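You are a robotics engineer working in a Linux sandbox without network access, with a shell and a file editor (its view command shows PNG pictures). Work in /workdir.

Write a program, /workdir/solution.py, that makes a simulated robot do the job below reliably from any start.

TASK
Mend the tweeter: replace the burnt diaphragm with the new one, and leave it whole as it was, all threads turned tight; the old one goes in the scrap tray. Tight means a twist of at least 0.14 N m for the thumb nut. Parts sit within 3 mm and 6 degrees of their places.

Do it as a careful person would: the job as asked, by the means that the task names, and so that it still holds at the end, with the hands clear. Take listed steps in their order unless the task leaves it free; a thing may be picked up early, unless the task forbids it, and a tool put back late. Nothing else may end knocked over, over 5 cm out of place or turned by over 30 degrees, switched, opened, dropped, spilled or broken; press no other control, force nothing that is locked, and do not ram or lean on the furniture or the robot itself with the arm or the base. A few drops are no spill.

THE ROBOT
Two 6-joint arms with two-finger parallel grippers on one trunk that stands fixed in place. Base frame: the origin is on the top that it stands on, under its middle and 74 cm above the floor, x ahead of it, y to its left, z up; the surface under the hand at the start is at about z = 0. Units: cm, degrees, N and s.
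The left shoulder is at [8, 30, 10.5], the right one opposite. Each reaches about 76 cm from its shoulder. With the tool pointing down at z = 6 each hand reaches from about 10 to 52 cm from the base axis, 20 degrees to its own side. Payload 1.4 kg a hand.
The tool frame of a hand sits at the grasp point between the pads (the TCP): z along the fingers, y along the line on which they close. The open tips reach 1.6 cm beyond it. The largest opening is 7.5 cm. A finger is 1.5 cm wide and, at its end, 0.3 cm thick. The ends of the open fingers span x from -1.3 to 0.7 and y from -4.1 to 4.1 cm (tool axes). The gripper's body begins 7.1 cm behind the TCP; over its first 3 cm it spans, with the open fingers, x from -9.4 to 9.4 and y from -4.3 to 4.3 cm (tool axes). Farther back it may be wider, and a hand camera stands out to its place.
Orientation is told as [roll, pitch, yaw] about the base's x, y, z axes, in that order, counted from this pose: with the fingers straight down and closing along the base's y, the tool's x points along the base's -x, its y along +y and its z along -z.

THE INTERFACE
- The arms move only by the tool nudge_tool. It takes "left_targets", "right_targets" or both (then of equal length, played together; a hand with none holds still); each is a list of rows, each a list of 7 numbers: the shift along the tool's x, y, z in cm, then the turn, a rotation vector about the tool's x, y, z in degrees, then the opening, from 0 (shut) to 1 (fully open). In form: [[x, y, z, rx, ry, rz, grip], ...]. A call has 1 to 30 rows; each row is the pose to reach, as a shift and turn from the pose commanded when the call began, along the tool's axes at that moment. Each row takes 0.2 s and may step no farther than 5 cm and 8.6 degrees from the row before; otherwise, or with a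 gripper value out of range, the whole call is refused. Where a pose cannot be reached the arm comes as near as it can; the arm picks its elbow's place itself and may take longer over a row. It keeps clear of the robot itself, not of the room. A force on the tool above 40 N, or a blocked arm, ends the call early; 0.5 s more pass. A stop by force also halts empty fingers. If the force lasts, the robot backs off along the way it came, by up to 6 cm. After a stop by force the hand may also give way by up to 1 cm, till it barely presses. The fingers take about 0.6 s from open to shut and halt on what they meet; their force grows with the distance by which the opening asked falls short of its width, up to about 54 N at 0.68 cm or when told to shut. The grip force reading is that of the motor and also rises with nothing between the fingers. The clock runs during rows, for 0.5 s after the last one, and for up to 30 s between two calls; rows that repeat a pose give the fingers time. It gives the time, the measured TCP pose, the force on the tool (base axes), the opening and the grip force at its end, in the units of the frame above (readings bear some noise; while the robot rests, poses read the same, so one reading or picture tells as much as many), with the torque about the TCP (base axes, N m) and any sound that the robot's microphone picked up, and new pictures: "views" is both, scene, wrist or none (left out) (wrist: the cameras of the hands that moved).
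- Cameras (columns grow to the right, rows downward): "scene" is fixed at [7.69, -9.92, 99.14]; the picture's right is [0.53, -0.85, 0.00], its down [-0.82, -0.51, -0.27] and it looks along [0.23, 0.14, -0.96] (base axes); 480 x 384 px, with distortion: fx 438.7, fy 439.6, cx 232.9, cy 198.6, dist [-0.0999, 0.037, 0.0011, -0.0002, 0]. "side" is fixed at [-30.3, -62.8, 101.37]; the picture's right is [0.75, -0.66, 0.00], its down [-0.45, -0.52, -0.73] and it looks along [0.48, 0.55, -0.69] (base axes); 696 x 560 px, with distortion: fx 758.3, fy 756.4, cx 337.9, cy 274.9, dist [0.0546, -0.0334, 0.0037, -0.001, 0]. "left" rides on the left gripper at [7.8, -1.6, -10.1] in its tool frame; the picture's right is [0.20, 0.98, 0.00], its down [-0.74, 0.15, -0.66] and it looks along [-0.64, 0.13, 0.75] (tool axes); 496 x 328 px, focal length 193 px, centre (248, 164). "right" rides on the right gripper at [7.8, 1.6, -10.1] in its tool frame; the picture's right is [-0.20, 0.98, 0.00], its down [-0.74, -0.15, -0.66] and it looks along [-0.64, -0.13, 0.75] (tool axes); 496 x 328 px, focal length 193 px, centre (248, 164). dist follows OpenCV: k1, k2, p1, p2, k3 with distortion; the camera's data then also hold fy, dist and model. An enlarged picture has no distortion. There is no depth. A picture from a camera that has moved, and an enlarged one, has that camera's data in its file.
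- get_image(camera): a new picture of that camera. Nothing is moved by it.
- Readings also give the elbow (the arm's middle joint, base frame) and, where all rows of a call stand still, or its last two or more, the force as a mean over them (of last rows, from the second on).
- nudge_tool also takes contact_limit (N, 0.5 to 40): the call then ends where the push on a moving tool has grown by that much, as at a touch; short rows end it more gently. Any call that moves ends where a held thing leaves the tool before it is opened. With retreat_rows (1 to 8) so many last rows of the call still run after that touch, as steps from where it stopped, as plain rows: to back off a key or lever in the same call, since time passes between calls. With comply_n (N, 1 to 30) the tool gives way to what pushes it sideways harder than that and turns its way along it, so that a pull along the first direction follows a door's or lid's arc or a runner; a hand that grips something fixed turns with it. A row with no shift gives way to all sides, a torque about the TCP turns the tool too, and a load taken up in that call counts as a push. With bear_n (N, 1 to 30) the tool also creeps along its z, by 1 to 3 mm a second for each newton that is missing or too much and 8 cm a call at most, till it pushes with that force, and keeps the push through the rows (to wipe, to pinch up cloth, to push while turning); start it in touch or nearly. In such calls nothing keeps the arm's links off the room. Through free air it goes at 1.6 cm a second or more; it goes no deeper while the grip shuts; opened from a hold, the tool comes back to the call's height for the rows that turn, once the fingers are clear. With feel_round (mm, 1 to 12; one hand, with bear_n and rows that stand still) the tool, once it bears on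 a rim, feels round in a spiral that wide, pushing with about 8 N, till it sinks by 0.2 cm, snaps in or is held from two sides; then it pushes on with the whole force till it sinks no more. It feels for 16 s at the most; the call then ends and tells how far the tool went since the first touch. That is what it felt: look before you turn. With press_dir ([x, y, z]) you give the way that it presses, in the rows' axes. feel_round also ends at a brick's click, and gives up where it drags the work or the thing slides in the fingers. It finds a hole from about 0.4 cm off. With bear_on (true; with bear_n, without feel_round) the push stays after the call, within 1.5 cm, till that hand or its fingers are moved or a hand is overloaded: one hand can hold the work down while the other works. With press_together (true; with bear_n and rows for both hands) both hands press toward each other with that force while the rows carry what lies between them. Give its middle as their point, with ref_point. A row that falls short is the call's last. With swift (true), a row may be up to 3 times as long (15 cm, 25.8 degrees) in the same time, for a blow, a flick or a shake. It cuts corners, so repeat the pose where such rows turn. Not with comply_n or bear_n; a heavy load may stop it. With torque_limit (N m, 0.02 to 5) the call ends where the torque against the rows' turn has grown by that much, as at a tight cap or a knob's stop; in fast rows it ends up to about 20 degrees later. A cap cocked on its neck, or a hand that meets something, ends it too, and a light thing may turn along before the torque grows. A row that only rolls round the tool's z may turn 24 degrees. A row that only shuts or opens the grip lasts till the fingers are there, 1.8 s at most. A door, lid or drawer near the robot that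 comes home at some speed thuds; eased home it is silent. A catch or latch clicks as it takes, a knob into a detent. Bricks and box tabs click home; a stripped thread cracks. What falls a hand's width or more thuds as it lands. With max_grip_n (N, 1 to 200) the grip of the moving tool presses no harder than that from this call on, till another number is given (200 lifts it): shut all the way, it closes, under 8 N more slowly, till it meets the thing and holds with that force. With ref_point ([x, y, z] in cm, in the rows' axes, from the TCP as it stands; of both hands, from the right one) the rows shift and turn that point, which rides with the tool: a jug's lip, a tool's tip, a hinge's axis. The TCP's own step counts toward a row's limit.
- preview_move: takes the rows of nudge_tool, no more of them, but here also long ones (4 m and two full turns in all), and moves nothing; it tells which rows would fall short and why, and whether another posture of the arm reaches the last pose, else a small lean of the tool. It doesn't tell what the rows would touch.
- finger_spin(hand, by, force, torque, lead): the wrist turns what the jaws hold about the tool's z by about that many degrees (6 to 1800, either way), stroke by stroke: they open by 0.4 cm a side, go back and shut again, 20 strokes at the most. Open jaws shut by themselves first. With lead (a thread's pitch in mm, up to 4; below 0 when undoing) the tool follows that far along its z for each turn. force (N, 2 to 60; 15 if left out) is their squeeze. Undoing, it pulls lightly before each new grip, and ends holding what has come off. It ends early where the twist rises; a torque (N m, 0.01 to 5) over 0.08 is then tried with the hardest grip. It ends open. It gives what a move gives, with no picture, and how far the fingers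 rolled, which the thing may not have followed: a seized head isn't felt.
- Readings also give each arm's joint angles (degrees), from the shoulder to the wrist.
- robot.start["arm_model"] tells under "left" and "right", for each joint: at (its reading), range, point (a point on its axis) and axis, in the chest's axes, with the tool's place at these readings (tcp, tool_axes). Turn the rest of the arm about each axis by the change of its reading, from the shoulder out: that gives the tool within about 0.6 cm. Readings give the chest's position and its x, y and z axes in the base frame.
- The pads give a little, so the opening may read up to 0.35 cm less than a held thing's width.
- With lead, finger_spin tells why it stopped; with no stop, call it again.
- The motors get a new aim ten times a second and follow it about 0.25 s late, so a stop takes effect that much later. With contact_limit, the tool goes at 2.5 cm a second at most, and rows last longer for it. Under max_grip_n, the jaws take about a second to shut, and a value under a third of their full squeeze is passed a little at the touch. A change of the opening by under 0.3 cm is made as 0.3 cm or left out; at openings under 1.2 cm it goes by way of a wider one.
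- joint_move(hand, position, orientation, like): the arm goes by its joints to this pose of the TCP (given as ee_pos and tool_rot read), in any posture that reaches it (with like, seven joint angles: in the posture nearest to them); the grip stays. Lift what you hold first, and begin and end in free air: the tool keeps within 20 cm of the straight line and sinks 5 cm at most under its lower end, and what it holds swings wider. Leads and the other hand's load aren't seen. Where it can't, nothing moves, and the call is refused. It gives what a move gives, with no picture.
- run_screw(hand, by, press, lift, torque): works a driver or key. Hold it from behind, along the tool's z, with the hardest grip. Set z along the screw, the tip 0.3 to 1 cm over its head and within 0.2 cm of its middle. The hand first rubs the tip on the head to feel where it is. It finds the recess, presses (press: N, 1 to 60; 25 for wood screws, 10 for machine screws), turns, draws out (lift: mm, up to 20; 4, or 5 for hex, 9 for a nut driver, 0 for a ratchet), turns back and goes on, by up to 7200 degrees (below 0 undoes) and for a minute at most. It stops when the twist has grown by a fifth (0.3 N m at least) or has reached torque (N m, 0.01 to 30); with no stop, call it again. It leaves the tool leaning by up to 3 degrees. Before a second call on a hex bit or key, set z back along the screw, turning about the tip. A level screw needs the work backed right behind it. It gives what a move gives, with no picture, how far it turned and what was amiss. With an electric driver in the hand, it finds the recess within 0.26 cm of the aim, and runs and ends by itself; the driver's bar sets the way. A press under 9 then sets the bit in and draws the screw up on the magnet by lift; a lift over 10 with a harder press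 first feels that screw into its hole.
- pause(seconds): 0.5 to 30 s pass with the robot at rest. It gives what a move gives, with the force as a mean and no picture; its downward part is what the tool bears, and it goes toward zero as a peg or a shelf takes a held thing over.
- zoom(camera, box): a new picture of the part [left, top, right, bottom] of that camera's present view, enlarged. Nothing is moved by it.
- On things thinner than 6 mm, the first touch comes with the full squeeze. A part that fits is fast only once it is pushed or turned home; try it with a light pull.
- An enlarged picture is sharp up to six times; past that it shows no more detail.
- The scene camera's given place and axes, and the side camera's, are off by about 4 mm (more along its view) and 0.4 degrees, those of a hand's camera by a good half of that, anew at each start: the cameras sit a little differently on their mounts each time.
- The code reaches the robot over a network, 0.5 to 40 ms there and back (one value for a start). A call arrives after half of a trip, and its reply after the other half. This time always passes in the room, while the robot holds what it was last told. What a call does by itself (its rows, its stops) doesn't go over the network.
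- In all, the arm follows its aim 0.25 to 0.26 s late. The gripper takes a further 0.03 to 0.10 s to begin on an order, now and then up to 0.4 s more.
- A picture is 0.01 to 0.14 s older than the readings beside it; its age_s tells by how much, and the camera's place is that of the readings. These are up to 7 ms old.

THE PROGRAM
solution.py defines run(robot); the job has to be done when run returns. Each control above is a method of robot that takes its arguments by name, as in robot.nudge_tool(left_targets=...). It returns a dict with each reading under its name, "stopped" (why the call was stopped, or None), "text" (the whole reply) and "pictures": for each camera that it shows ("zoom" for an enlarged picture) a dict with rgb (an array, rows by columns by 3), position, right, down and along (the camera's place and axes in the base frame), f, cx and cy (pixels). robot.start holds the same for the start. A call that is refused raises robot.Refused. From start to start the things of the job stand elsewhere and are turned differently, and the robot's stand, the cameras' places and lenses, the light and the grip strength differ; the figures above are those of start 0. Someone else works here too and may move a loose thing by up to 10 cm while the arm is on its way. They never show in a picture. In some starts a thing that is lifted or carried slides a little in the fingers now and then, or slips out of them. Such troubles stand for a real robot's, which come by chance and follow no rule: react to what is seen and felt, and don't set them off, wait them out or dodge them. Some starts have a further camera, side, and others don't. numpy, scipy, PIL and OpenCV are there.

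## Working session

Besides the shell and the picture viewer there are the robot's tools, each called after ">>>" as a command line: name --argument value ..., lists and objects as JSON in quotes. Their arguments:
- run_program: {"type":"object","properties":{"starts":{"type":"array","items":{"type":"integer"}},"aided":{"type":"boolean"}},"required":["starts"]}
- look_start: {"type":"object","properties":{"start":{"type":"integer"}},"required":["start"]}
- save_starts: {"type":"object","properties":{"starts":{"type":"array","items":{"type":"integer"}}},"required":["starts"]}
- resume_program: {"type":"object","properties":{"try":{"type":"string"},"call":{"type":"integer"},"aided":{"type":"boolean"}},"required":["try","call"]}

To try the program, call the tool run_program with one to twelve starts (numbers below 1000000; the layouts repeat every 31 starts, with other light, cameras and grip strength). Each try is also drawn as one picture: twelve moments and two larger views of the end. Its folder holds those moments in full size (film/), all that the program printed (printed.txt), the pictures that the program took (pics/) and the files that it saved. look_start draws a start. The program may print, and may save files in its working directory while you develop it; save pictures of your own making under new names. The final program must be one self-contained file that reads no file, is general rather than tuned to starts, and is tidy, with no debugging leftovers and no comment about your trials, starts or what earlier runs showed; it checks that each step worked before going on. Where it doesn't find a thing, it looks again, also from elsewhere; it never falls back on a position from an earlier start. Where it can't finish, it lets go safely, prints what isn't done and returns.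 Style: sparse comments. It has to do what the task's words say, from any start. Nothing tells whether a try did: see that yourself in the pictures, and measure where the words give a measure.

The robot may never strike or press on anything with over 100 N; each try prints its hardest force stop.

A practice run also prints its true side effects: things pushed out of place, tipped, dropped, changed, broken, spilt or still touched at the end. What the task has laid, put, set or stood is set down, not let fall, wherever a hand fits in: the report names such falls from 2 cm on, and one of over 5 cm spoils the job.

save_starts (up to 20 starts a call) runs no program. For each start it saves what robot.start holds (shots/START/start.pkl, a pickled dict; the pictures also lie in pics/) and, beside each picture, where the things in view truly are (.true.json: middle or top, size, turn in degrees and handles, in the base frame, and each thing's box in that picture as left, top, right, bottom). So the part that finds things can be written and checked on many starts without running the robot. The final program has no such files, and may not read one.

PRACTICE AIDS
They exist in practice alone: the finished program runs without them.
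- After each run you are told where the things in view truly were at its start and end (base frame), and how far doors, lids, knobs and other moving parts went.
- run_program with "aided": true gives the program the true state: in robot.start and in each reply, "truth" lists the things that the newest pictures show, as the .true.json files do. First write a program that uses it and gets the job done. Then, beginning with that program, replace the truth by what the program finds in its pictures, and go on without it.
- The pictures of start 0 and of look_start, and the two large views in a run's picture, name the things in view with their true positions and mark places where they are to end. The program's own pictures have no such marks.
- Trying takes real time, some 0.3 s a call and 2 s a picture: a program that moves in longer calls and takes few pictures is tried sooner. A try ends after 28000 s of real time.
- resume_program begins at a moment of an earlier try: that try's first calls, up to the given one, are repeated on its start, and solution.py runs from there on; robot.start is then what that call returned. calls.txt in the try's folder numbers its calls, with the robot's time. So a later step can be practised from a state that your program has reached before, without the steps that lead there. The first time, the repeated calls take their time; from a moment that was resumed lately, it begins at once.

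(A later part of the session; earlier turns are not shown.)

```bash
cd /workdir && cat src/h_job.py src/e_parts.py src/d_move.py
```

```text
# ---------------------------------------------------------------- the job

SNUG, TIGHT = 0.15, 0.25  # N m
LIGHT_GRIP, HARD_GRIP = 22, 45


class Job(Hands):
    """The steps of the repair, each chosen by the state of the bench."""

    def sweep(self, arm, nut):
        """Lean, least yaw and greatest yaw of the longest strokes on this nut."""
        top = raised(self.home(nut), 1.7)
        ahead, best = arm.bearing(top[:3, 3]), None
        for lean in (10, 7, 13, 4, 16, 20, 24):
            ends = []
            for sign in (-1, 1):
                rolls = sign * np.arange(0, 113, 7)
                reached = np.cumprod([arm.slack(nut.grasp(top, ahead + roll, lean)) > 3.5 for roll in rolls]).sum()
                ends.append(ahead + sign * 7 * (reached - 1))
            if ends[1] - ends[0] > (best[2] - best[1] + 15 if best else 50):
                best = lean, *ends
            if best and best[2] - best[1] > 200:
                break
        if best is None:
            raise Trouble(f'the hand cannot turn the {nut.name}')
        log('R sweep', nut.name, best[0], best[1] - ahead, best[2] - ahead)  #DEV
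        return best

    def arc(self, nut, lean, start, end, above=0.0, rise=0.0, step=20):
        shares = np.linspace(0, 1, int(abs(end - start) / step) + 2)
        return [nut.grasp(raised(nut.pose, above + rise * u), start + (end - start) * u, lean) for u in shares]

    def straddle(self, arm, nut, lean, yaws):
        """Bring the open fingers over the nut, with a look at each of these yaws."""
        self.wake(arm)
        arm.fingers(nut.spread)
        self.hover(arm, nut.grasp(nut.pose, yaws[0], lean), 2.5)
        self.register(arm)
        arm.settle(nut.grasp(raised(nut.pose, 1.2), yaws[0], lean), 0.2, 1.5, 2)
        for start, end in zip(yaws, yaws[1:]):
            arm.follow(self.arc(nut, lean, start, end, 1.2), swift=True)
            self.register(arm)

    def swing_back(self, arm, nut, lean, yaw):
        """Open the fingers and roll them round the nut to this yaw."""
        ahead = arm.bearing(nut.pose[:3, 3])
        path = self.arc(nut, lean, ahead + wrap(yaw_of(arm.pose) - ahead), yaw)
        above = raised(path[0], arm.pose[2, 3] - path[0][2, 3])
        arm.follow([above, above, *path], [nut.spread], swift=True)

    def unscrew(self, nut):
        arm = self.main
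        lean, low, high = self.sweep(arm, nut)
        self.straddle(arm, nut, lean, (high, (low + high) / 2, low))
        rise = PITCH * (high - low) / 360
        for stroke in range(int(3600 / (high - low))):
            arm.settle(nut.grasp(nut.pose, low, lean), 0.17, 1.5, pace=1)
            path = self.arc(nut, lean, low, high, rise=rise)
            squeeze = nut.force if stroke else HARD_GRIP
            arm.follow([path[0], *path, raised(path[-1], 0.5)], [0], swift=True, max_grip_n=squeeze)
            self.expect_grip(arm, nut)
            nut.pose = raised(nut.pose, min(rise, self.home(nut)[2, 3] + THREAD - nut.pose[2, 3]))
            log('R stroke', nut.name, stroke, arm.pose[2, 3] - path[-1][2, 3], arm.gap)  #DEV
            pulled = 0.5
            if arm.pose[2, 3] - path[-1][2, 3] > 0.27:
                arm.shift([0, 0, 0.6])
                self.expect_grip(arm, nut)
                pulled += 0.6
                if arm.pose[2, 3] - path[-1][2, 3] > 0.75:
                    return self.lift(arm, nut, inv(path[-1]) @ nut.pose, 0.3)
            path = self.arc(nut, lean, high, low)
            arm.follow([raised(path[0], pulled), path[0], *path], [0, nut.spread], swift=True)
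        raise Trouble(f'the {nut.name} does not come off')

    def screw_down(self, nut, running):
        """Quick strokes while the nut runs, then a slow one to the full twist."""
        arm = self.main
        lean, low, high = self.sweep(arm, nut)
        self.straddle(arm, nut, lean, ((low + high) / 2, high))
        for _ in range(int(3600 / (high - low)) + 4):
            arm.settle(nut.grasp(nut.pose, high, lean), 0.17, 1.5, pace=1)
            if running:
                drop = min(PITCH * (high - low) / 360, nut.pose[2, 3] - self.home(nut)[2, 3])
                path = self.arc(nut, lean, high, low, -0.1, -drop)
                path[:1] = [raised(path[0], 0.1)] * 2
                stopped = arm.follow(path, [0], swift=True, torque_limit=SNUG, max_grip_n=LIGHT_GRIP)
                nut.pose = raised(nut.pose, -drop)
            else:
                arm.fingers(0, max_grip_n=HARD_GRIP)
                stopped = arm.follow(self.arc(nut, lean, high, max(low, high - 75), step=3), torque_limit=TIGHT)
            log('R screw', nut.name, running, yaw_of(arm.pose) - high, arm.value('ft_torque')[2], arm.gap, nut.pose[2, 3], (stopped or '')[:60])  #DEV
            self.expect_grip(arm, nut)
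            self.swing_back(arm, nut, lean, high)
            resisted = 'torque' in (stopped or '')
            if resisted and not running:
                arm.rise(1.5, 1.5)
                return True
            running = not resisted
        arm.rise(1.5, 1.5)
        return False

    def tighten(self, nut):
        firm = self.screw_down(nut, running=not nut.tightened)
        nut.pose = self.home(nut)
        if not (firm and self.sits(self.main, nut)):
            self.unscrew(nut)
            raise Trouble(f'the {nut.name} did not run down true')
        nut.tightened += 1

    def put_aside(self, part):
        if part in self.nuts and part.mounted:
            self.unscrew(part)
        elif part is self.cover and upturned(part.pose):
            return self.overturn(self.take(part))
        elif part is self.new and upturned(part.pose):
            self.tip_over(self.take(part))
        else:
            self.take(part)
        self.park(self.active)

    def scrap(self):
        old = self.old
        rest = old.standing(pose(), TRAY_FLOOR)
        if self.in_tray(old) and old.misses > 3:
            self.scrapped = True
            return
        if self.in_tray(old) and not (self.in_tray(old, 4) and self.plan(old)):
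            return self.draw_in(old)
        arm = self.take(old, self.tray @ rest)
        for _ in range(4):
            before = self.tray
            T, merit = self.poise(arm, self.tray @ rest)
            if merit == -np.inf:
                raise Trouble('the hand cannot reach into the scrap tray')
            self.hover(arm, T @ inv(old.held), 6)
            if not self.see_tray(arm, [self.tray]):
                raise Trouble('the scrap tray is not where it was')
            if length(between(before, self.tray)[:2]) < 1.2:
                self.set_down(arm, self.poise(arm, self.tray @ rest)[0])
                self.scrapped = self.in_tray(old)
                return
        raise Trouble('the scrap tray is not seen clearly')

    def inspect(self):
        """Look whether the tray still stands where the burnt diaphragm was put into it."""
        before = self.tray
        self.find_tray()
        if length(between(before, self.tray)[:2]) > 2:
            self.old.lose(self.tray @ inv(before) @ self.old.pose)
            self.find(self.old)
            self.scrapped = self.in_tray(self.old)
        self.inspected = self.scrapped

    def fit(self, part):
        play = THREAD if part in self.nuts else 0.0
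        T = raised(self.home(part), play)
        arm = self.take(part, T)
        if part is self.cover:
            merit = self.merits(arm, part, T, [yaw_of(T @ inv(part.held))])[0]
        else:
            T, merit = self.poise(arm, T)
        if merit == -np.inf:
            raise Trouble(f'the hand cannot bring the {part.name} to its seat')
        self.hover(arm, T @ inv(part.held))
        self.register(arm)
        self.in_hand(arm)
        self.enter(arm, T)
        self.let_go(arm, T)
        part.mounted = True
        if not self.sits(arm, part, play):
            part.lose(T)
            raise Trouble(f'the {part.name} is not in its seat')

    def advance(self):
        """Make sure of where things are, then take the next step."""
        missing = [part for part in self.parts if part.pose is None]
        blind = [arm for arm in self.arms if not arm.sightings]
        if not self.located:
            self.find_tweeter()
        elif self.tray is None and not blind:
            self.find_tray()
        elif self.active.load:
            self.park(self.active)
        elif blind:
            self.calibrate(min(blind, key=lambda arm: arm is self.main))
        elif missing:
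            self.find(missing[0])
        else:
            self.repair()

    def repair(self):
        strays = [part for part in (self.cover, self.new, *self.nuts)
                  if not part.mounted and (self.on_tweeter(part) or toppled(part.pose))]
        free = next((part for part in strays if self.plan(part)), None)
        nuts = sorted(self.nuts, key=lambda nut: length(self.home(nut)[:2, 3] - self.main.chain.foot))
        outermost = next((part for part in (*nuts, self.cover) if part.mounted), None)
        nut = min(self.nuts, key=lambda nut: (nut.tightened, not nut.mounted))
        if free:
            self.put_aside(free)
        elif outermost and (not self.new.mounted or any(map(self.on_tweeter, strays))):
            self.put_aside(outermost)
        elif not self.scrapped:
            self.scrap()
        elif not self.new.mounted:
            self.fit(self.new)
        elif not self.cover.mounted:
            self.fit(self.cover)
        elif not nut.mounted:
            self.fit(nut)
        elif nut.tightened < 2:
            self.tighten(nut)
        else:
            self.inspect()

    def back_off(self):
        arm = self.active
        if arm.load is None and arm.opening == 0:
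            arm.fingers(min(OPEN, arm.gap + 1.4))
        if arm.pose[2, 3] < 14:
            arm.rise(arm.load.depth + 1 if arm.load else 2.5, 0.8)

    def release(self):
        """Put down what is still held: on a bare place, or else on what is below it."""
        arm = self.active
        if arm.load and not attempt(self.park, arm) and arm.load:
            for _ in range(2):
                arm.press(3, 30)
            self.let_go(arm, arm.pose @ arm.load.held)

    def left_undone(self):
        checks = [('the burnt diaphragm is not in the scrap tray', self.scrapped)]
        checks += [(f'the {part.name} is not in place', part.mounted) for part in (self.new, self.cover)]
        checks += [(f'the {nut.name} is not tight', nut.tightened) for nut in self.nuts]
        return [text for text, holds in checks if not holds]


def attempt(step, *args):
    try:
        step(*args)
    except Trouble as trouble:
        print(trouble)
        log('R TROUBLE', trouble)  #DEV
        return False
    return True


def run(robot):
    job = Job(robot)
    job = restore(robot, BLOB) if 'BLOB' in globals() else Job(Counted(robot))  #DEV
    dev_start(job)  #DEV
    for arm in job.arms:
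        attempt(arm.find_fingertips)
    troubles = 0
    for _ in range(130):
        dev_step(job)  #DEV
        if not attempt(job.advance):
            troubles += 1
            attempt(job.back_off)
        if job.inspected or troubles > 20:
            break
    attempt(job.release)
    for arm in job.arms:
        attempt(job.retire, arm)
    undone = job.left_undone()
    print('Not done: ' + '; '.join(undone) if undone else 'The tweeter is mended.')


# ---------------------------------------------------------------- parts

PITCH, THREAD = 0.08, 0.5
LEANS, LOW_LEANS = (10, 15, 20, 25, 30, 36), range(-30, 41, 10)
PADS = np.array([0, 0, TIP - 0.45])


def toppled(T):
    return tilt_of(T) > 45


def upturned(T):
    return tilt_of(T) > 135


def righted(held):
    """The most upright attitude that a hand near the board can give to what it holds."""
    best = min((pose(R=downward(0, lean)) @ held for lean in LOW_LEANS), key=tilt_of)
    return pose(R=best[:3, :3]) if tilt_of(best) > 10 else pose()


class Part:
    """A loose part. Its frame lies in the face on which it sits on the tweeter.

    width, spread, force: of the fingers on it, around it, and their squeeze.
    tips, grip: heights of the fingertips and of the grasp; depth: how far it slides into its seat.
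    patch: radii of its colour and of what is around it; tilts, spins: how it may lie after a fall.
    least_lean, ears: the hand's least lean on it, and the frames in which it is taken, when it lies upside down.
    """

    def __init__(self, name, shape, material, seat, width, spread, force, tips, grip, depth,
                 patch, tilts, least_lean, spins=(0,), ears=()):
        self.name, self.shape, self.material, self.seat = name, shape, material, pose(seat)
        self.width, self.spread, self.force = width, spread, force
        self.tips, self.grip, self.depth = tips, grip, depth
        self.patch, self.tilts, self.spins = patch, tilts, spins
        self.least_lean, self.ears = least_lean, ears
        self.flip = pose((0, 0, shape[0][3] + shape[0][4]), turn([180, 0, 0]))
        self.points = shape_points(shape)
        self.radius = np.hypot(*self.points[:, :2].T).max()
        self.pivot = (0, 0, self.points[:, 2].max() * 0.6)
        self.pose, self.held, self.last = self.seat, None, None
        self.mounted, self.tightened, self.misses = True, 0, 0

    def lose(self, last):
        self.pose, self.held, self.last = None, None, last
        self.mounted, self.tightened = False, 0

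    def standing(self, T, z):
        """T, raised or lowered till the part's lowest point is at this height."""
        return raised(T, z - apply(T, self.points)[:, 2].min())

    def attitudes(self, point):
        """The poses that the part may have with its middle at this point."""
        heading = 0 if self.last is None else heading_of(self.last)
        tilts = [(0, 0)] + [(tilt, way) for tilt in self.tilts for way in range(0, 360 if tilt < 180 else 1, 45)]
        turns = [turn(turn([0, 0, way]) @ [tilt, 0, 0]) for tilt, way in tilts]
        return [pose(point, R @ turn([0, 0, heading + spin])) @ inv(pose(self.pivot))
                for R, spin in product(turns, self.spins)]

    def leans(self):
        """Leans of the hand with which it may be taken where it lies."""
        if not toppled(self.pose):
            return LEANS
        return [lean for lean in LOW_LEANS if lean >= self.least_lean or not upturned(self.pose)]

    def poised(self, T, yaw):
        """T, turned so that the hand that holds the part there has this yaw."""
        return moved(T, [0, 0, 0, 0, 0, yaw - yaw_of(T @ inv(self.held))])

    def grasp(self, T, yaw, lean):
        """Tool pose that holds the part standing at T."""
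        if self.held is not None:
            return self.poised(T, yaw) @ inv(self.held)
        if self.ears and upturned(T):
            T = min((T @ ear for ear in self.ears), key=lambda E: abs(wrap(heading_of(E) - yaw)))
            yaw = heading_of(T)
        if toppled(T):
            R, middle = downward(yaw, lean), apply(T, [0, 0, self.grip])
            middle[2] = max(middle[2], apply(T, self.points)[:, 2].min() + 0.95)
            return pose(middle - R @ PADS, R)
        cos, sin = np.cos(np.radians(lean)), np.sin(np.radians(abs(lean)))
        R = T[:3, :3] @ downward(yaw - heading_of(T), lean)
        inside = [-0.05, 0, TIP - (self.grip - self.tips - 0.6 * sin) / cos]
        return pose(apply(T, [0, 0, self.grip]) - R @ inside, R)

    def rolling(self, lean):
        """Tool poses that roll the held part over its edge till it falls upright at the origin."""
        T, track = self.standing(pose(R=downward(0, lean)) @ self.held, BOARD_Z), []
        for step in range(int(tilt_of(T) / 5)):
            track.append(pose(apply(T @ inv(self.held), PADS), downward(0, lean - step)) @ pose(-PADS))
            foot = min(apply(T, self.points), key=lambda point: point[2])
            T = pose(foot, turn([0, -5, 0])) @ pose(-foot) @ T
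        return [moved(G, -T[:3, 3] * [1, 1, 0]) for G in track[:-7]]


def thumb_nut(k):
    return Part(f'thumb nut {k + 1}', NUT, BRASS, STUDS[k] + [0, 0, BOSS_Z], width=1.8, spread=3.2, force=30,
                tips=0.36, grip=0.95, depth=0.6, patch=(0, 0.8, 1.3), tilts=(58, 90, 180), least_lean=-10)


def diaphragm(name):
    return Part(name, DIAPHRAGM, RED, (0, 0, PLATE_Z), width=5.6, spread=6.9, force=20,
                tips=0.15, grip=0.6, depth=0.6, patch=(2, 3, 3.3), tilts=(22, 55), least_lean=20)


def back_cover():
    ears = [pose(R=turn([0, 0, angle])) @ pose((4.85, 0, 3.6), turn([180, 0, 0])) for angle in (0, 120, 240)]
    return Part('back cover', COVER, BLUE, (0, 0, PLATE_Z), width=3.0, spread=4.8, force=45,
                tips=2.5, grip=3.15, depth=3.3, patch=(0, 3.6, 4.8), tilts=(22, 75), least_lean=-30,
                spins=(0, 40, -40), ears=ears)


# ---------------------------------------------------------------- room to move

def block(x, y, z, spacing):
    axes = [np.linspace(a, b, int((b - a) / spacing) + 2) for a, b in (x, y, z)]
    grid = np.stack(np.meshgrid(*axes), -1).reshape(-1, 3)
    return grid[((grid == grid.min(0)) | (grid == grid.max(0))).any(1)]


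def finger_points():
    points = []
    for a, b, n in zip(FINGER_SLICES, FINGER_SLICES[1:], (7, 9)):
        for z, far, near, thick in np.linspace(a, b, n):
            points += [(x, y, z) for x in np.linspace(far, near, 7) for y in (0, thick)]
    return np.array(points)


LOOSE_Z = 4.2
FINGER = finger_points()
BODY = np.r_[block((-9.4, 1.5), (-4.5, 4.5), (-13, -5.6), 2), block((6, 9.5), (-3.3, 3.3), (-12, -8.3), 1.7)]


def hand_points(gap):
    finger = FINGER + [0, gap / 2, 0]
    return np.r_[finger, finger * [1, -1, 1], BODY]


def distance(points, drums):
    """Least distance from the points to these upright cylinders."""
    aside = np.hypot(points[:, :1] - drums[:, 0], points[:, 1:2] - drums[:, 1]) - drums[:, 2]
    above = points[:, 2:] - drums[:, 4]
    return float(np.where((aside > 0) & (above > 0), np.hypot(aside, above), np.maximum(aside, above)).min())


def placed(shape, T):
    """Upright cylinders that hold the shape where it stands."""
    shape = np.array(shape, float)
    ends = np.stack([apply(T, shape[:, [0, 1, k]]) for k in (3, 4)])
    radius = np.hypot(shape[:, 2], np.linalg.norm(ends[1, :, :2] - ends[0, :, :2], axis=1) / 2)
    rise = shape[:, 2] * np.hypot(T[2, 0], T[2, 1])
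    return np.c_[ends.mean(0)[:, :2], radius, ends[..., 2].min(0) - rise, ends[..., 2].max(0) + rise]


def within_reach(arm, T):
    """The pose, leant outward as far as the arm needs."""
    out = np.radians(arm.bearing(T[:3, 3]))
    for lean in range(0, 45, 3):
        leant = moved(T, [0, 0, 0, lean * np.sin(out), -lean * np.cos(out), 0])
        if arm.slack(leant) > 2:
            return leant
    return None


def line(A, B, pace):
    step = between(A, B)
    n = int(max(length(step[:3]) / pace, length(step[3:]) / 7.5)) + 1
    return [moved(A, step * k / n) for k in range(1, n + 1)]


def route(arm, goal, room, pace):
    """Poses to the goal by the lowest way that is free and passes over all loose things."""
    start = arm.pose
    margin = min(1.0, room(start), room(goal)) - 0.2
    for height in np.arange(min(start[2, 3], goal[2, 3]), 32, 0.75):
        a, b = [T if T[2, 3] >= height else within_reach(arm, raised(T, height - T[2, 3])) for T in (start, goal)]
        if a is None or b is None or min(room(a, LOOSE_Z), room(b, LOOSE_Z)) < 1.2:
            continue
        qa, qb = arm.joints_for(a), arm.joints_for(b)
        if qa is None or qb is None:
            continue
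        middle = [arm.pose_for(q) for q in np.linspace(qa, qb, len(line(a, b, 0.8 * pace)) + 1)]
        if any(room(T, LOOSE_Z) < 1.1 for T in middle):
            continue
        knots = [start, *middle, goal]
        path = [T for A, B in zip(knots, knots[1:]) if length(between(A, B)) > 0.05 for T in line(A, B, pace)]
        if all(room(T) >= margin for T in path):
            path = [start, *path[:-1]]
            return [*path, *line(path[-1], goal, 1.2), goal, goal]
    return None
```

```bash
cd /workdir && cat src/f_bench.py; ls runs/050_start432 runs/050_start432/film; ls runs/050_start432/pics | tail -5; cat runs/050_start432/printed.txt | head -30
```

```text
# ---------------------------------------------------------------- the bench

class Bench:
    """What is known of the things on the bench, and the ways between them."""

    def __init__(self, robot):
        self.rig = Rig(robot)
        self.arms = [Arm(self.rig, side) for side in MOUNTS]
        self.cameras = [FixedCamera(self.rig, name, self.arms) for name in self.rig.lenses if name not in MOUNTS]
        self.old, self.new = diaphragm('burnt diaphragm'), diaphragm('new diaphragm')
        self.new.lose(None)
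        self.cover, self.nuts = back_cover(), [thumb_nut(k) for k in range(3)]
        self.parts = [self.old, self.new, self.cover, *self.nuts]
        self.tweeter, self.located, self.tray = pose(), False, None
        self.bare, self.far_edge = np.zeros(GRID.shape[:2], bool), np.inf
        self.fixtures = drum(8, 0, 20, IRON) + [drum(7, 0, 22, IRON, 0, (*arm.chain.foot, 0))[0] for arm in self.arms]
        self.active = self.main = self.arms[0]
        self.scrapped = self.inspected = False

    def home(self, part):
        return self.tweeter @ part.seat

    def on_tweeter(self, part):
        return part.pose is not None and apply(part.pose, part.points)[:, 2].max() > PLATE_Z

    def in_tray(self, part, margin=1.5):
        if part.pose is None or self.tray is None:
            return False
        x, y, z = apply(inv(self.tray) @ part.pose, part.pivot)
        return bool((np.abs([x, y]) < TRAY / 2 - margin).all() and z < TRAY_RIM)

    def nearest(self, point):
        return sorted(self.arms, key=lambda arm: length(arm.chain.foot - point[:2]))

    def shape(self):
        """The tweeter with the parts that are on it."""
        shape = MAGNET + SEAT + POSTS
        for part in self.parts:
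            if part.mounted:
                shape = shape + lifted(part.shape, (inv(self.tweeter) @ part.pose)[:3, 3])
        return shape

    def obstacles(self, skip=None):
        things = [(self.fixtures, pose()), (MAGNET + POSTS, self.tweeter), (TRAY_WALLS, self.tray)]
        things += [(part.shape, part.pose) for part in self.parts if part is not skip]
        if self.cover.pose is None and self.cover.held is None:
            things.append((drum(6, 0, 13.8, BLUE), self.tweeter))
        return np.vstack([placed(shape, T) for shape, T in things if T is not None])

    def room(self, gap, load=None, skip=None, level=-np.inf):
        """A function that tells the hand's clearance. The fingers may come near what is below level."""
        drums, cloud = self.obstacles(skip), hand_points(gap)
        high = drums[drums[:, 4] > level]
        if load is not None:
            cloud = np.r_[apply(load.held, load.points), cloud]

        def clearance(T, floor=BOARD_Z):
            points = apply(T, cloud)
            body = points[-len(BODY):]
            behind_board = (self.far_edge + 0.8 + 0.55 * points[:, 2] - points[:, 0]).min()
            lowest = (body if level > -np.inf else points)[:, 2].min()
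            return min(distance(points, high), distance(body, drums), lowest - floor, behind_board)
        return clearance

    def travel(self, arm, goal):
        path = route(arm, goal, self.room(arm.gap, arm.load), 2.5 if arm.load else 3.5)
        if path is None:
            raise Trouble('there is no free way for the hand')
        log('travel', arm.side, len(path), goal[:3, 3], max(T[2, 3] for T in path))  #DEV
        for k in range(0, len(path) - 1, 28):
            if arm.follow(path[k:k + 29]):
                raise Trouble('the hand was stopped on its way')

    def aloft(self, arm, bearing, radius, z):
        """Take the hand to this place around the arm's foot; bearing counts outward."""
        bearing = bearing * np.sign(arm.chain.foot[1])
        place = np.r_[arm.chain.foot, z] + turn([0, 0, bearing]) @ [radius, 0, 0]
        goal = within_reach(arm, pose(place, downward(bearing, 15)))
        if length(between(arm.pose, goal)[:3]) > 4:
            self.travel(arm, goal)

    def retire(self, arm):
        self.aloft(arm, 60, 32, 15)

    def wake(self, arm):
        if arm is not self.active:
            self.retire(self.active)
            self.active = arm

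    def face(self, arm, point, aside=0):
        """Bring the hand's camera near this point, if it can get there."""
        room = self.room(arm.gap, arm.load)
        for far, lean in ((far, lean) for far in (8.5, 11, 14) for lean in range(10, 61, 5)):
            R = downward(arm.bearing(point) + aside, lean)
            T = pose(point - far * R[:, 2], R)
            if arm.slack(T) > 4 and room(T) > 3.5:
                self.wake(arm)
                self.travel(arm, T)
                return True
        return False


class Eyes(Bench):
    """Finding things and measuring where they are."""

    def surveys(self):
        """Cameras that overlook the bench: the fixed ones, then each hand's from several places."""
        for arm in self.arms:
            self.retire(arm)
        yield self.cameras
        for arm in sorted(self.arms, key=lambda arm: arm is not self.active):
            for bearing in (-50, -20, 10):
                self.wake(arm)
                self.aloft(arm, bearing, 22, 20)
                yield [arm]
            for aside in (70, -70) if self.located else ():
                if self.face(arm, apply(self.tweeter, [0, 0, 9]), aside):
                    yield [arm]

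    def candidates(self, material, heights, radii, least, near=None, hidden=()):
        """Camera and place of each patch that may be the thing. heights: on the board, then on the tweeter."""
        tried = []
        for eyes in self.surveys():
            found = []
            for eye in eyes:
                view = eye.look()
                for view in [view] if near is None or eye in self.arms else [view, eye.look(around(near, 13, 4))]:
                    for shape, T in hidden:
                        view.hide_shape(shape, T, 0.5 if eye in self.arms else 0.9)
                    found += [(contrast, point, eye) for z in heights
                              for contrast, point in view.patches(material, z, radii, least)
                              if point[0] < self.far_edge + 2.5
                              and (z == heights[0] or length(point[:2] - self.tweeter[:2, 3]) < 7)]
                    log('R patches', material, [(round(float(f[0]), 2), f[1]) for f in found if f[2] is eye][-6:], snap(view, 'survey', material))  #DEV
            before = len(tried)
            for _, point, eye in sorted(found, key=lambda patch: -patch[0]):
                if len(tried) < before + 4 and sum(length(point - other) < 2 for other in tried) < 2:
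                    tried.append(point)
                    yield eye, point

    def find_tweeter(self):
        radius, z, reach = (3.6, 9.0, 2.5) if self.cover.mounted else (5.2, PLATE_Z, 0)
        for eye, point in self.candidates(BLUE, [z], (0, radius, radius + 1.2), 0.12):
            view = eye.look(around(point, 8, 3))
            guesses = [upright(point * [1, 1, 0], heading_of(self.tweeter) + yaw) for yaw in (0, 30, 60, -30)]
            T, share = view.match(self.shape(), guesses, BLUE, reach, [1, 1, 0.05, 0.2, 0.2, 15], (0, 0, 8), 1.0)
            log('R tweeter', share, T[:3, 3], heading_of(T), snap(view, 'tweeter', point))  #DEV
            if share > 0.5:
                break
        else:
            raise Trouble('the tweeter is nowhere to be seen')
        T = upright(T[:3, 3] * [1, 1, 0], heading_of(T))
        for part in self.parts:
            if part.mounted:
                part.pose = T @ inv(self.tweeter) @ part.pose
        self.tweeter, self.located, self.main = T, True, self.nearest(T[:3, 3])[0]
        self.bare[:] = False
        for eye in self.cameras:
            self.map_board(eye)

    def map_board(self, eye):
        """Add what this camera shows of the bare board around the tweeter."""
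        view = eye.look()
        view.hide_shape(self.shape(), self.tweeter)
        beside = np.abs(np.linalg.norm(GRID - self.tweeter[:2, 3], axis=2) - 10) < 3
        bare = cv2.morphologyEx(np.uint8(view.like(beside)[0]), cv2.MORPH_OPEN, np.ones((5, 5))) | self.bare
        regions = cv2.connectedComponents(bare)[1]
        self.bare = regions == 1 + np.bincount(regions[beside], minlength=2)[1:].argmax()
        if self.bare.sum() * CELL ** 2 > 300:
            self.far_edge = max(np.percentile(GRID[self.bare][:, 0], 99.5), self.tweeter[0, 3] + 9)
        log('R board', self.far_edge - self.tweeter[0, 3], self.bare.sum() * CELL ** 2, snap(view, 'board', self.tweeter)); cv2.imwrite('bare.png', np.uint8(self.bare) * 255)  #DEV

    def rule_out(self, point, radius, cells=True):
        self.bare &= ~(cells & (np.linalg.norm(GRID - point[:2], axis=2) < radius))

    def is_bare(self, arm, point, radius):
        """Look whether the board is still bare around this point."""
        view = arm.look()
        view.hide_shape(self.shape(), self.tweeter)
        alike, shown = view.like(self.bare)
        near = np.linalg.norm(GRID - point[:2], axis=2) < radius
        covered = cv2.morphologyEx(np.uint8(self.bare & shown & ~alike), cv2.MORPH_OPEN, np.ones((3, 3))) > 0
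        log('R bare', (covered & near).sum(), (shown & near).sum(), near.sum(), snap(view, 'bare', point, radius, self.bare))  #DEV
        if (covered & near).sum() * CELL ** 2 < 0.8:
            return True
        self.rule_out(point, radius + 4, covered)
        return False

    def see_tray(self, eye, guesses):
        """Look for the tray near these poses."""
        view = eye.look()
        if self.old.pose is not None:
            view.hide_shape(self.old.shape, self.old.pose)
        T, _, share = likeliest(view.fill(TRAY_BOX, T, BRASS) for T in guesses)
        log('R tray', share, T[:3, 3], heading_of(T), snap(view, 'tray', T))  #DEV
        self.tray = T if share > 0.6 else None
        return self.tray is not None

    def find_tray(self):
        for eye, point in self.candidates(BRASS, [BOARD_Z + 1.7], (0, 5, 8), 0.1):
            if self.see_tray(eye, [upright([*point[:2], BOARD_Z], yaw) for yaw in (0, 45, 90, 135)]):
                return
        raise Trouble('the scrap tray is nowhere to be seen')

    def whereabouts(self, part, hidden):
        """Places where a lost part may lie."""
        middle = part.pivot[2] - part.points[:, 2].min()
        near = None if part.last is None else np.r_[part.last[:2, 3], BOARD_Z + middle]
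        if near is not None and length(near[:2] - self.home(part)[:2, 3]) < 1.5:
            yield apply(self.home(part), part.pivot)
        elif near is not None and part.last[2, 3] < LOOSE_Z:
            yield near
        heights = [BOARD_Z + middle, PLATE_Z + middle]
        for _, point in self.candidates(part.material, heights, part.patch, 0.05, near, hidden):
            yield point

    def find(self, part):
        """Look for a loose part, and tell it from other things by a close picture."""
        alike = [other for other in self.parts if other.pose is not None and other.material == part.material]
        hidden = [(other.shape, other.pose) for other in alike]
        hidden += [(TRAY_WALLS + drum(6, 0, 1, BRASS), self.tray)] * (part in self.nuts)

        def is_other(point):
            return any(length(point - apply(other.pose, other.pivot)) < 1.4 * part.radius for other in alike)

        for k, point in enumerate(self.whereabouts(part, hidden)):
            ways = product(self.nearest(point), np.roll([0, 55, -55], k + part.misses))
            if is_other(point) or not any(self.face(arm, point, aside) for arm, aside in ways):
                continue
            view = self.active.look(around(point, part.radius + 2.5))
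            for shape, T in hidden:
                view.hide_shape(shape, T, 0.15)
            T, share = view.search(part.shape, part.attitudes(point), part.material, part.pivot)
            log('R find', part.name, share, apply(T, part.pivot), tilt_of(T), snap(view, 'find', part.name, point))  #DEV
            if share > (0.62 if k + part.misses < 3 else 0.55) and not is_other(apply(T, part.pivot)):
                part.pose = self.examine(self.active, part, T, 0.5, either_side=part in (self.cover, self.new))
            if part.pose is not None:
                break
        else:
            part.misses += 1
            raise Trouble(f'the {part.name} is nowhere to be seen')
        off = inv(self.home(part)) @ part.pose
        if part in self.nuts and length(off[:2, 3]) < 0.5 and abs(off[2, 3]) < 1.2 and tilt_of(off) < 20:
            part.pose, part.mounted = raised(self.home(part), np.clip(off[2, 3], 0, THREAD)), True
        elif length(part.pose[:2, 3] - self.tray[:2, 3]) < 10:
            self.see_tray(self.active, [self.tray])

    def sight(self, arm, wide=False):
        """Correct the arm's pose by a picture of the tweeter."""
        shape, middle = self.shape(), (0, 0, 8)
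        view = arm.look(around(apply(self.tweeter, middle), 8.5 if wide else 6.3, 2))
        for part in self.parts:
            if self.on_tweeter(part) and not part.mounted:
                view.hide_shape(part.shape, part.pose)
        T = inv(view.pose) @ self.tweeter
        if wide:
            T = view.slide(shape, T, BLUE, 3.5, middle) if self.cover.mounted else T
            T, share = view.fit(shape, T, [2, 2, 2, 6, 6, 6], (30, 24, 20, 16, 12, 9, 7, 4, 3), middle)
        else:
            spread = np.array([0.3, 0.3, 0.3, 1, 1, 1]) / (3 if arm.load else 1)
            T, share = view.fit(shape, T, spread, (12, 8, 5, 3), middle)
        true = self.tweeter @ inv(T) @ inv(arm.mount)
        log('R sight', arm.side, share, between(arm.pose, true), snap(view, 'tw', T, shape))  #DEV
        if share > 0.55:
            arm.learn(true)
        return share > 0.55

    def register(self, arm):
        if not self.sight(arm):
            self.located = False
            for arm in self.arms:
                arm.sightings = []
            raise Trouble('the tweeter is not where it was')

    def calibrate(self, arm):
        for aside in (0, 40, -40):
            if (self.face(arm, apply(self.tweeter, [0, 0, 9]), aside) and arm.find_fingertips()
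                    and self.sight(arm, wide=True) and self.sight(arm)):
                return self.map_board(arm)
        arm.sightings, self.located = [], False
        raise Trouble(f'the {arm.side} hand does not see the tweeter')

    def examine(self, arm, part, T, reach=1.0, either_side=False):
        """The pose of a part that stands near T, or None."""
        middle, eye = apply(T, part.pivot), arm.eye[:3, 3]
        view = arm.look(around(middle, part.radius + reach))
        in_front = [row for row in self.obstacles(part)[len(self.fixtures):]
                    if middle[2] - 0.1 < row[4] < STUD_Z + 1
                    and length(row[[0, 1, 4]] - eye) < length(middle - eye) - 0.5]
        view.hide_shape(in_front, pose())
        seen, share = likeliest(view.match(part.shape, [T], part.material, far, [0.5, 0.5, 0.5, 4, 4, 5], part.pivot)
                                for far in (reach, 0))
        log('R exam', part.name, share, between(T @ pose(part.pivot), seen @ pose(part.pivot)), snap(view, 'ex', part.name, T))  #DEV
        if share < 0.55:
            return None
        if either_side and view.shows_inside(part.shape, seen @ part.flip, part.material):
            seen = seen @ part.flip
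            log('R flipped', tilt_of(seen))  #DEV
        if tilt_of(seen) < (9 if part in self.nuts else 3):
            return upright(apply(seen, part.pivot) - part.pivot, heading_of(seen))
        return seen

    def in_hand(self, arm):
        """Correct the held part's place in the hand."""
        part = arm.load
        for reach, spread in ((0, [0.15, 0.15, 0.15, 3, 3, 3]), (0.8, [0.5, 0.5, 0.5, 12, 12, 12])):
            T = arm.pose @ part.held
            view = arm.look(around(apply(T, part.pivot), part.radius + 0.2 + reach, 0.7), at_load=True)
            seen, share = view.match(part.shape, [T], part.material, reach, spread, part.pivot, 0.25 + reach / 4)
            log('R inhand', part.name, share, between(T @ pose(part.pivot), seen @ pose(part.pivot)), snap(view, 'held', part.name, arm.mount, part.held))  #DEV
            if share > 0.6:
                part.held = inv(arm.pose) @ seen
                return True
        return False
runs/050_start432:
calls.txt
film
film.png
pics
printed.txt
solution.py

runs/050_start432/film:
00_0s.png
01_16s.png
02_37s.png
03_62s.png
04_93s.png
05_141s.png
06_178s.png
07_254s.png
08_315s.png
09_398s.png
10_539s.png
11_581s.png
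374_zoom.png
376_zoom.json
376_zoom.png
377_zoom.json
377_zoom.png
the thumb nut 1 is not where it was
no hand could take the thumb nut 1 where it lay
no hand could take the thumb nut 1 where it lay
no hand could take the thumb nut 1 where it lay
no hand could take the thumb nut 1 where it lay
no hand could take the thumb nut 1 where it lay
no hand could take the thumb nut 1 where it lay
no hand could take the thumb nut 1 where it lay
no hand could take the thumb nut 1 where it lay
no hand could take the thumb nut 1 where it lay
no hand could take the thumb nut 1 where it lay
no hand could take the thumb nut 1 where it lay
no hand could take the thumb nut 1 where it lay
no hand could take the thumb nut 1 where it lay
no hand could take the thumb nut 1 where it lay
no hand could take the thumb nut 1 where it lay
no hand could take the thumb nut 1 where it lay
no hand could take the thumb nut 1 where it lay
no hand could take the thumb nut 1 where it lay
no hand could take the thumb nut 1 where it lay
no hand could take the thumb nut 1 where it lay
Not done: the thumb nut 1 is not tight; the thumb nut 2 is not tight; the thumb nut 3 is not tight
```

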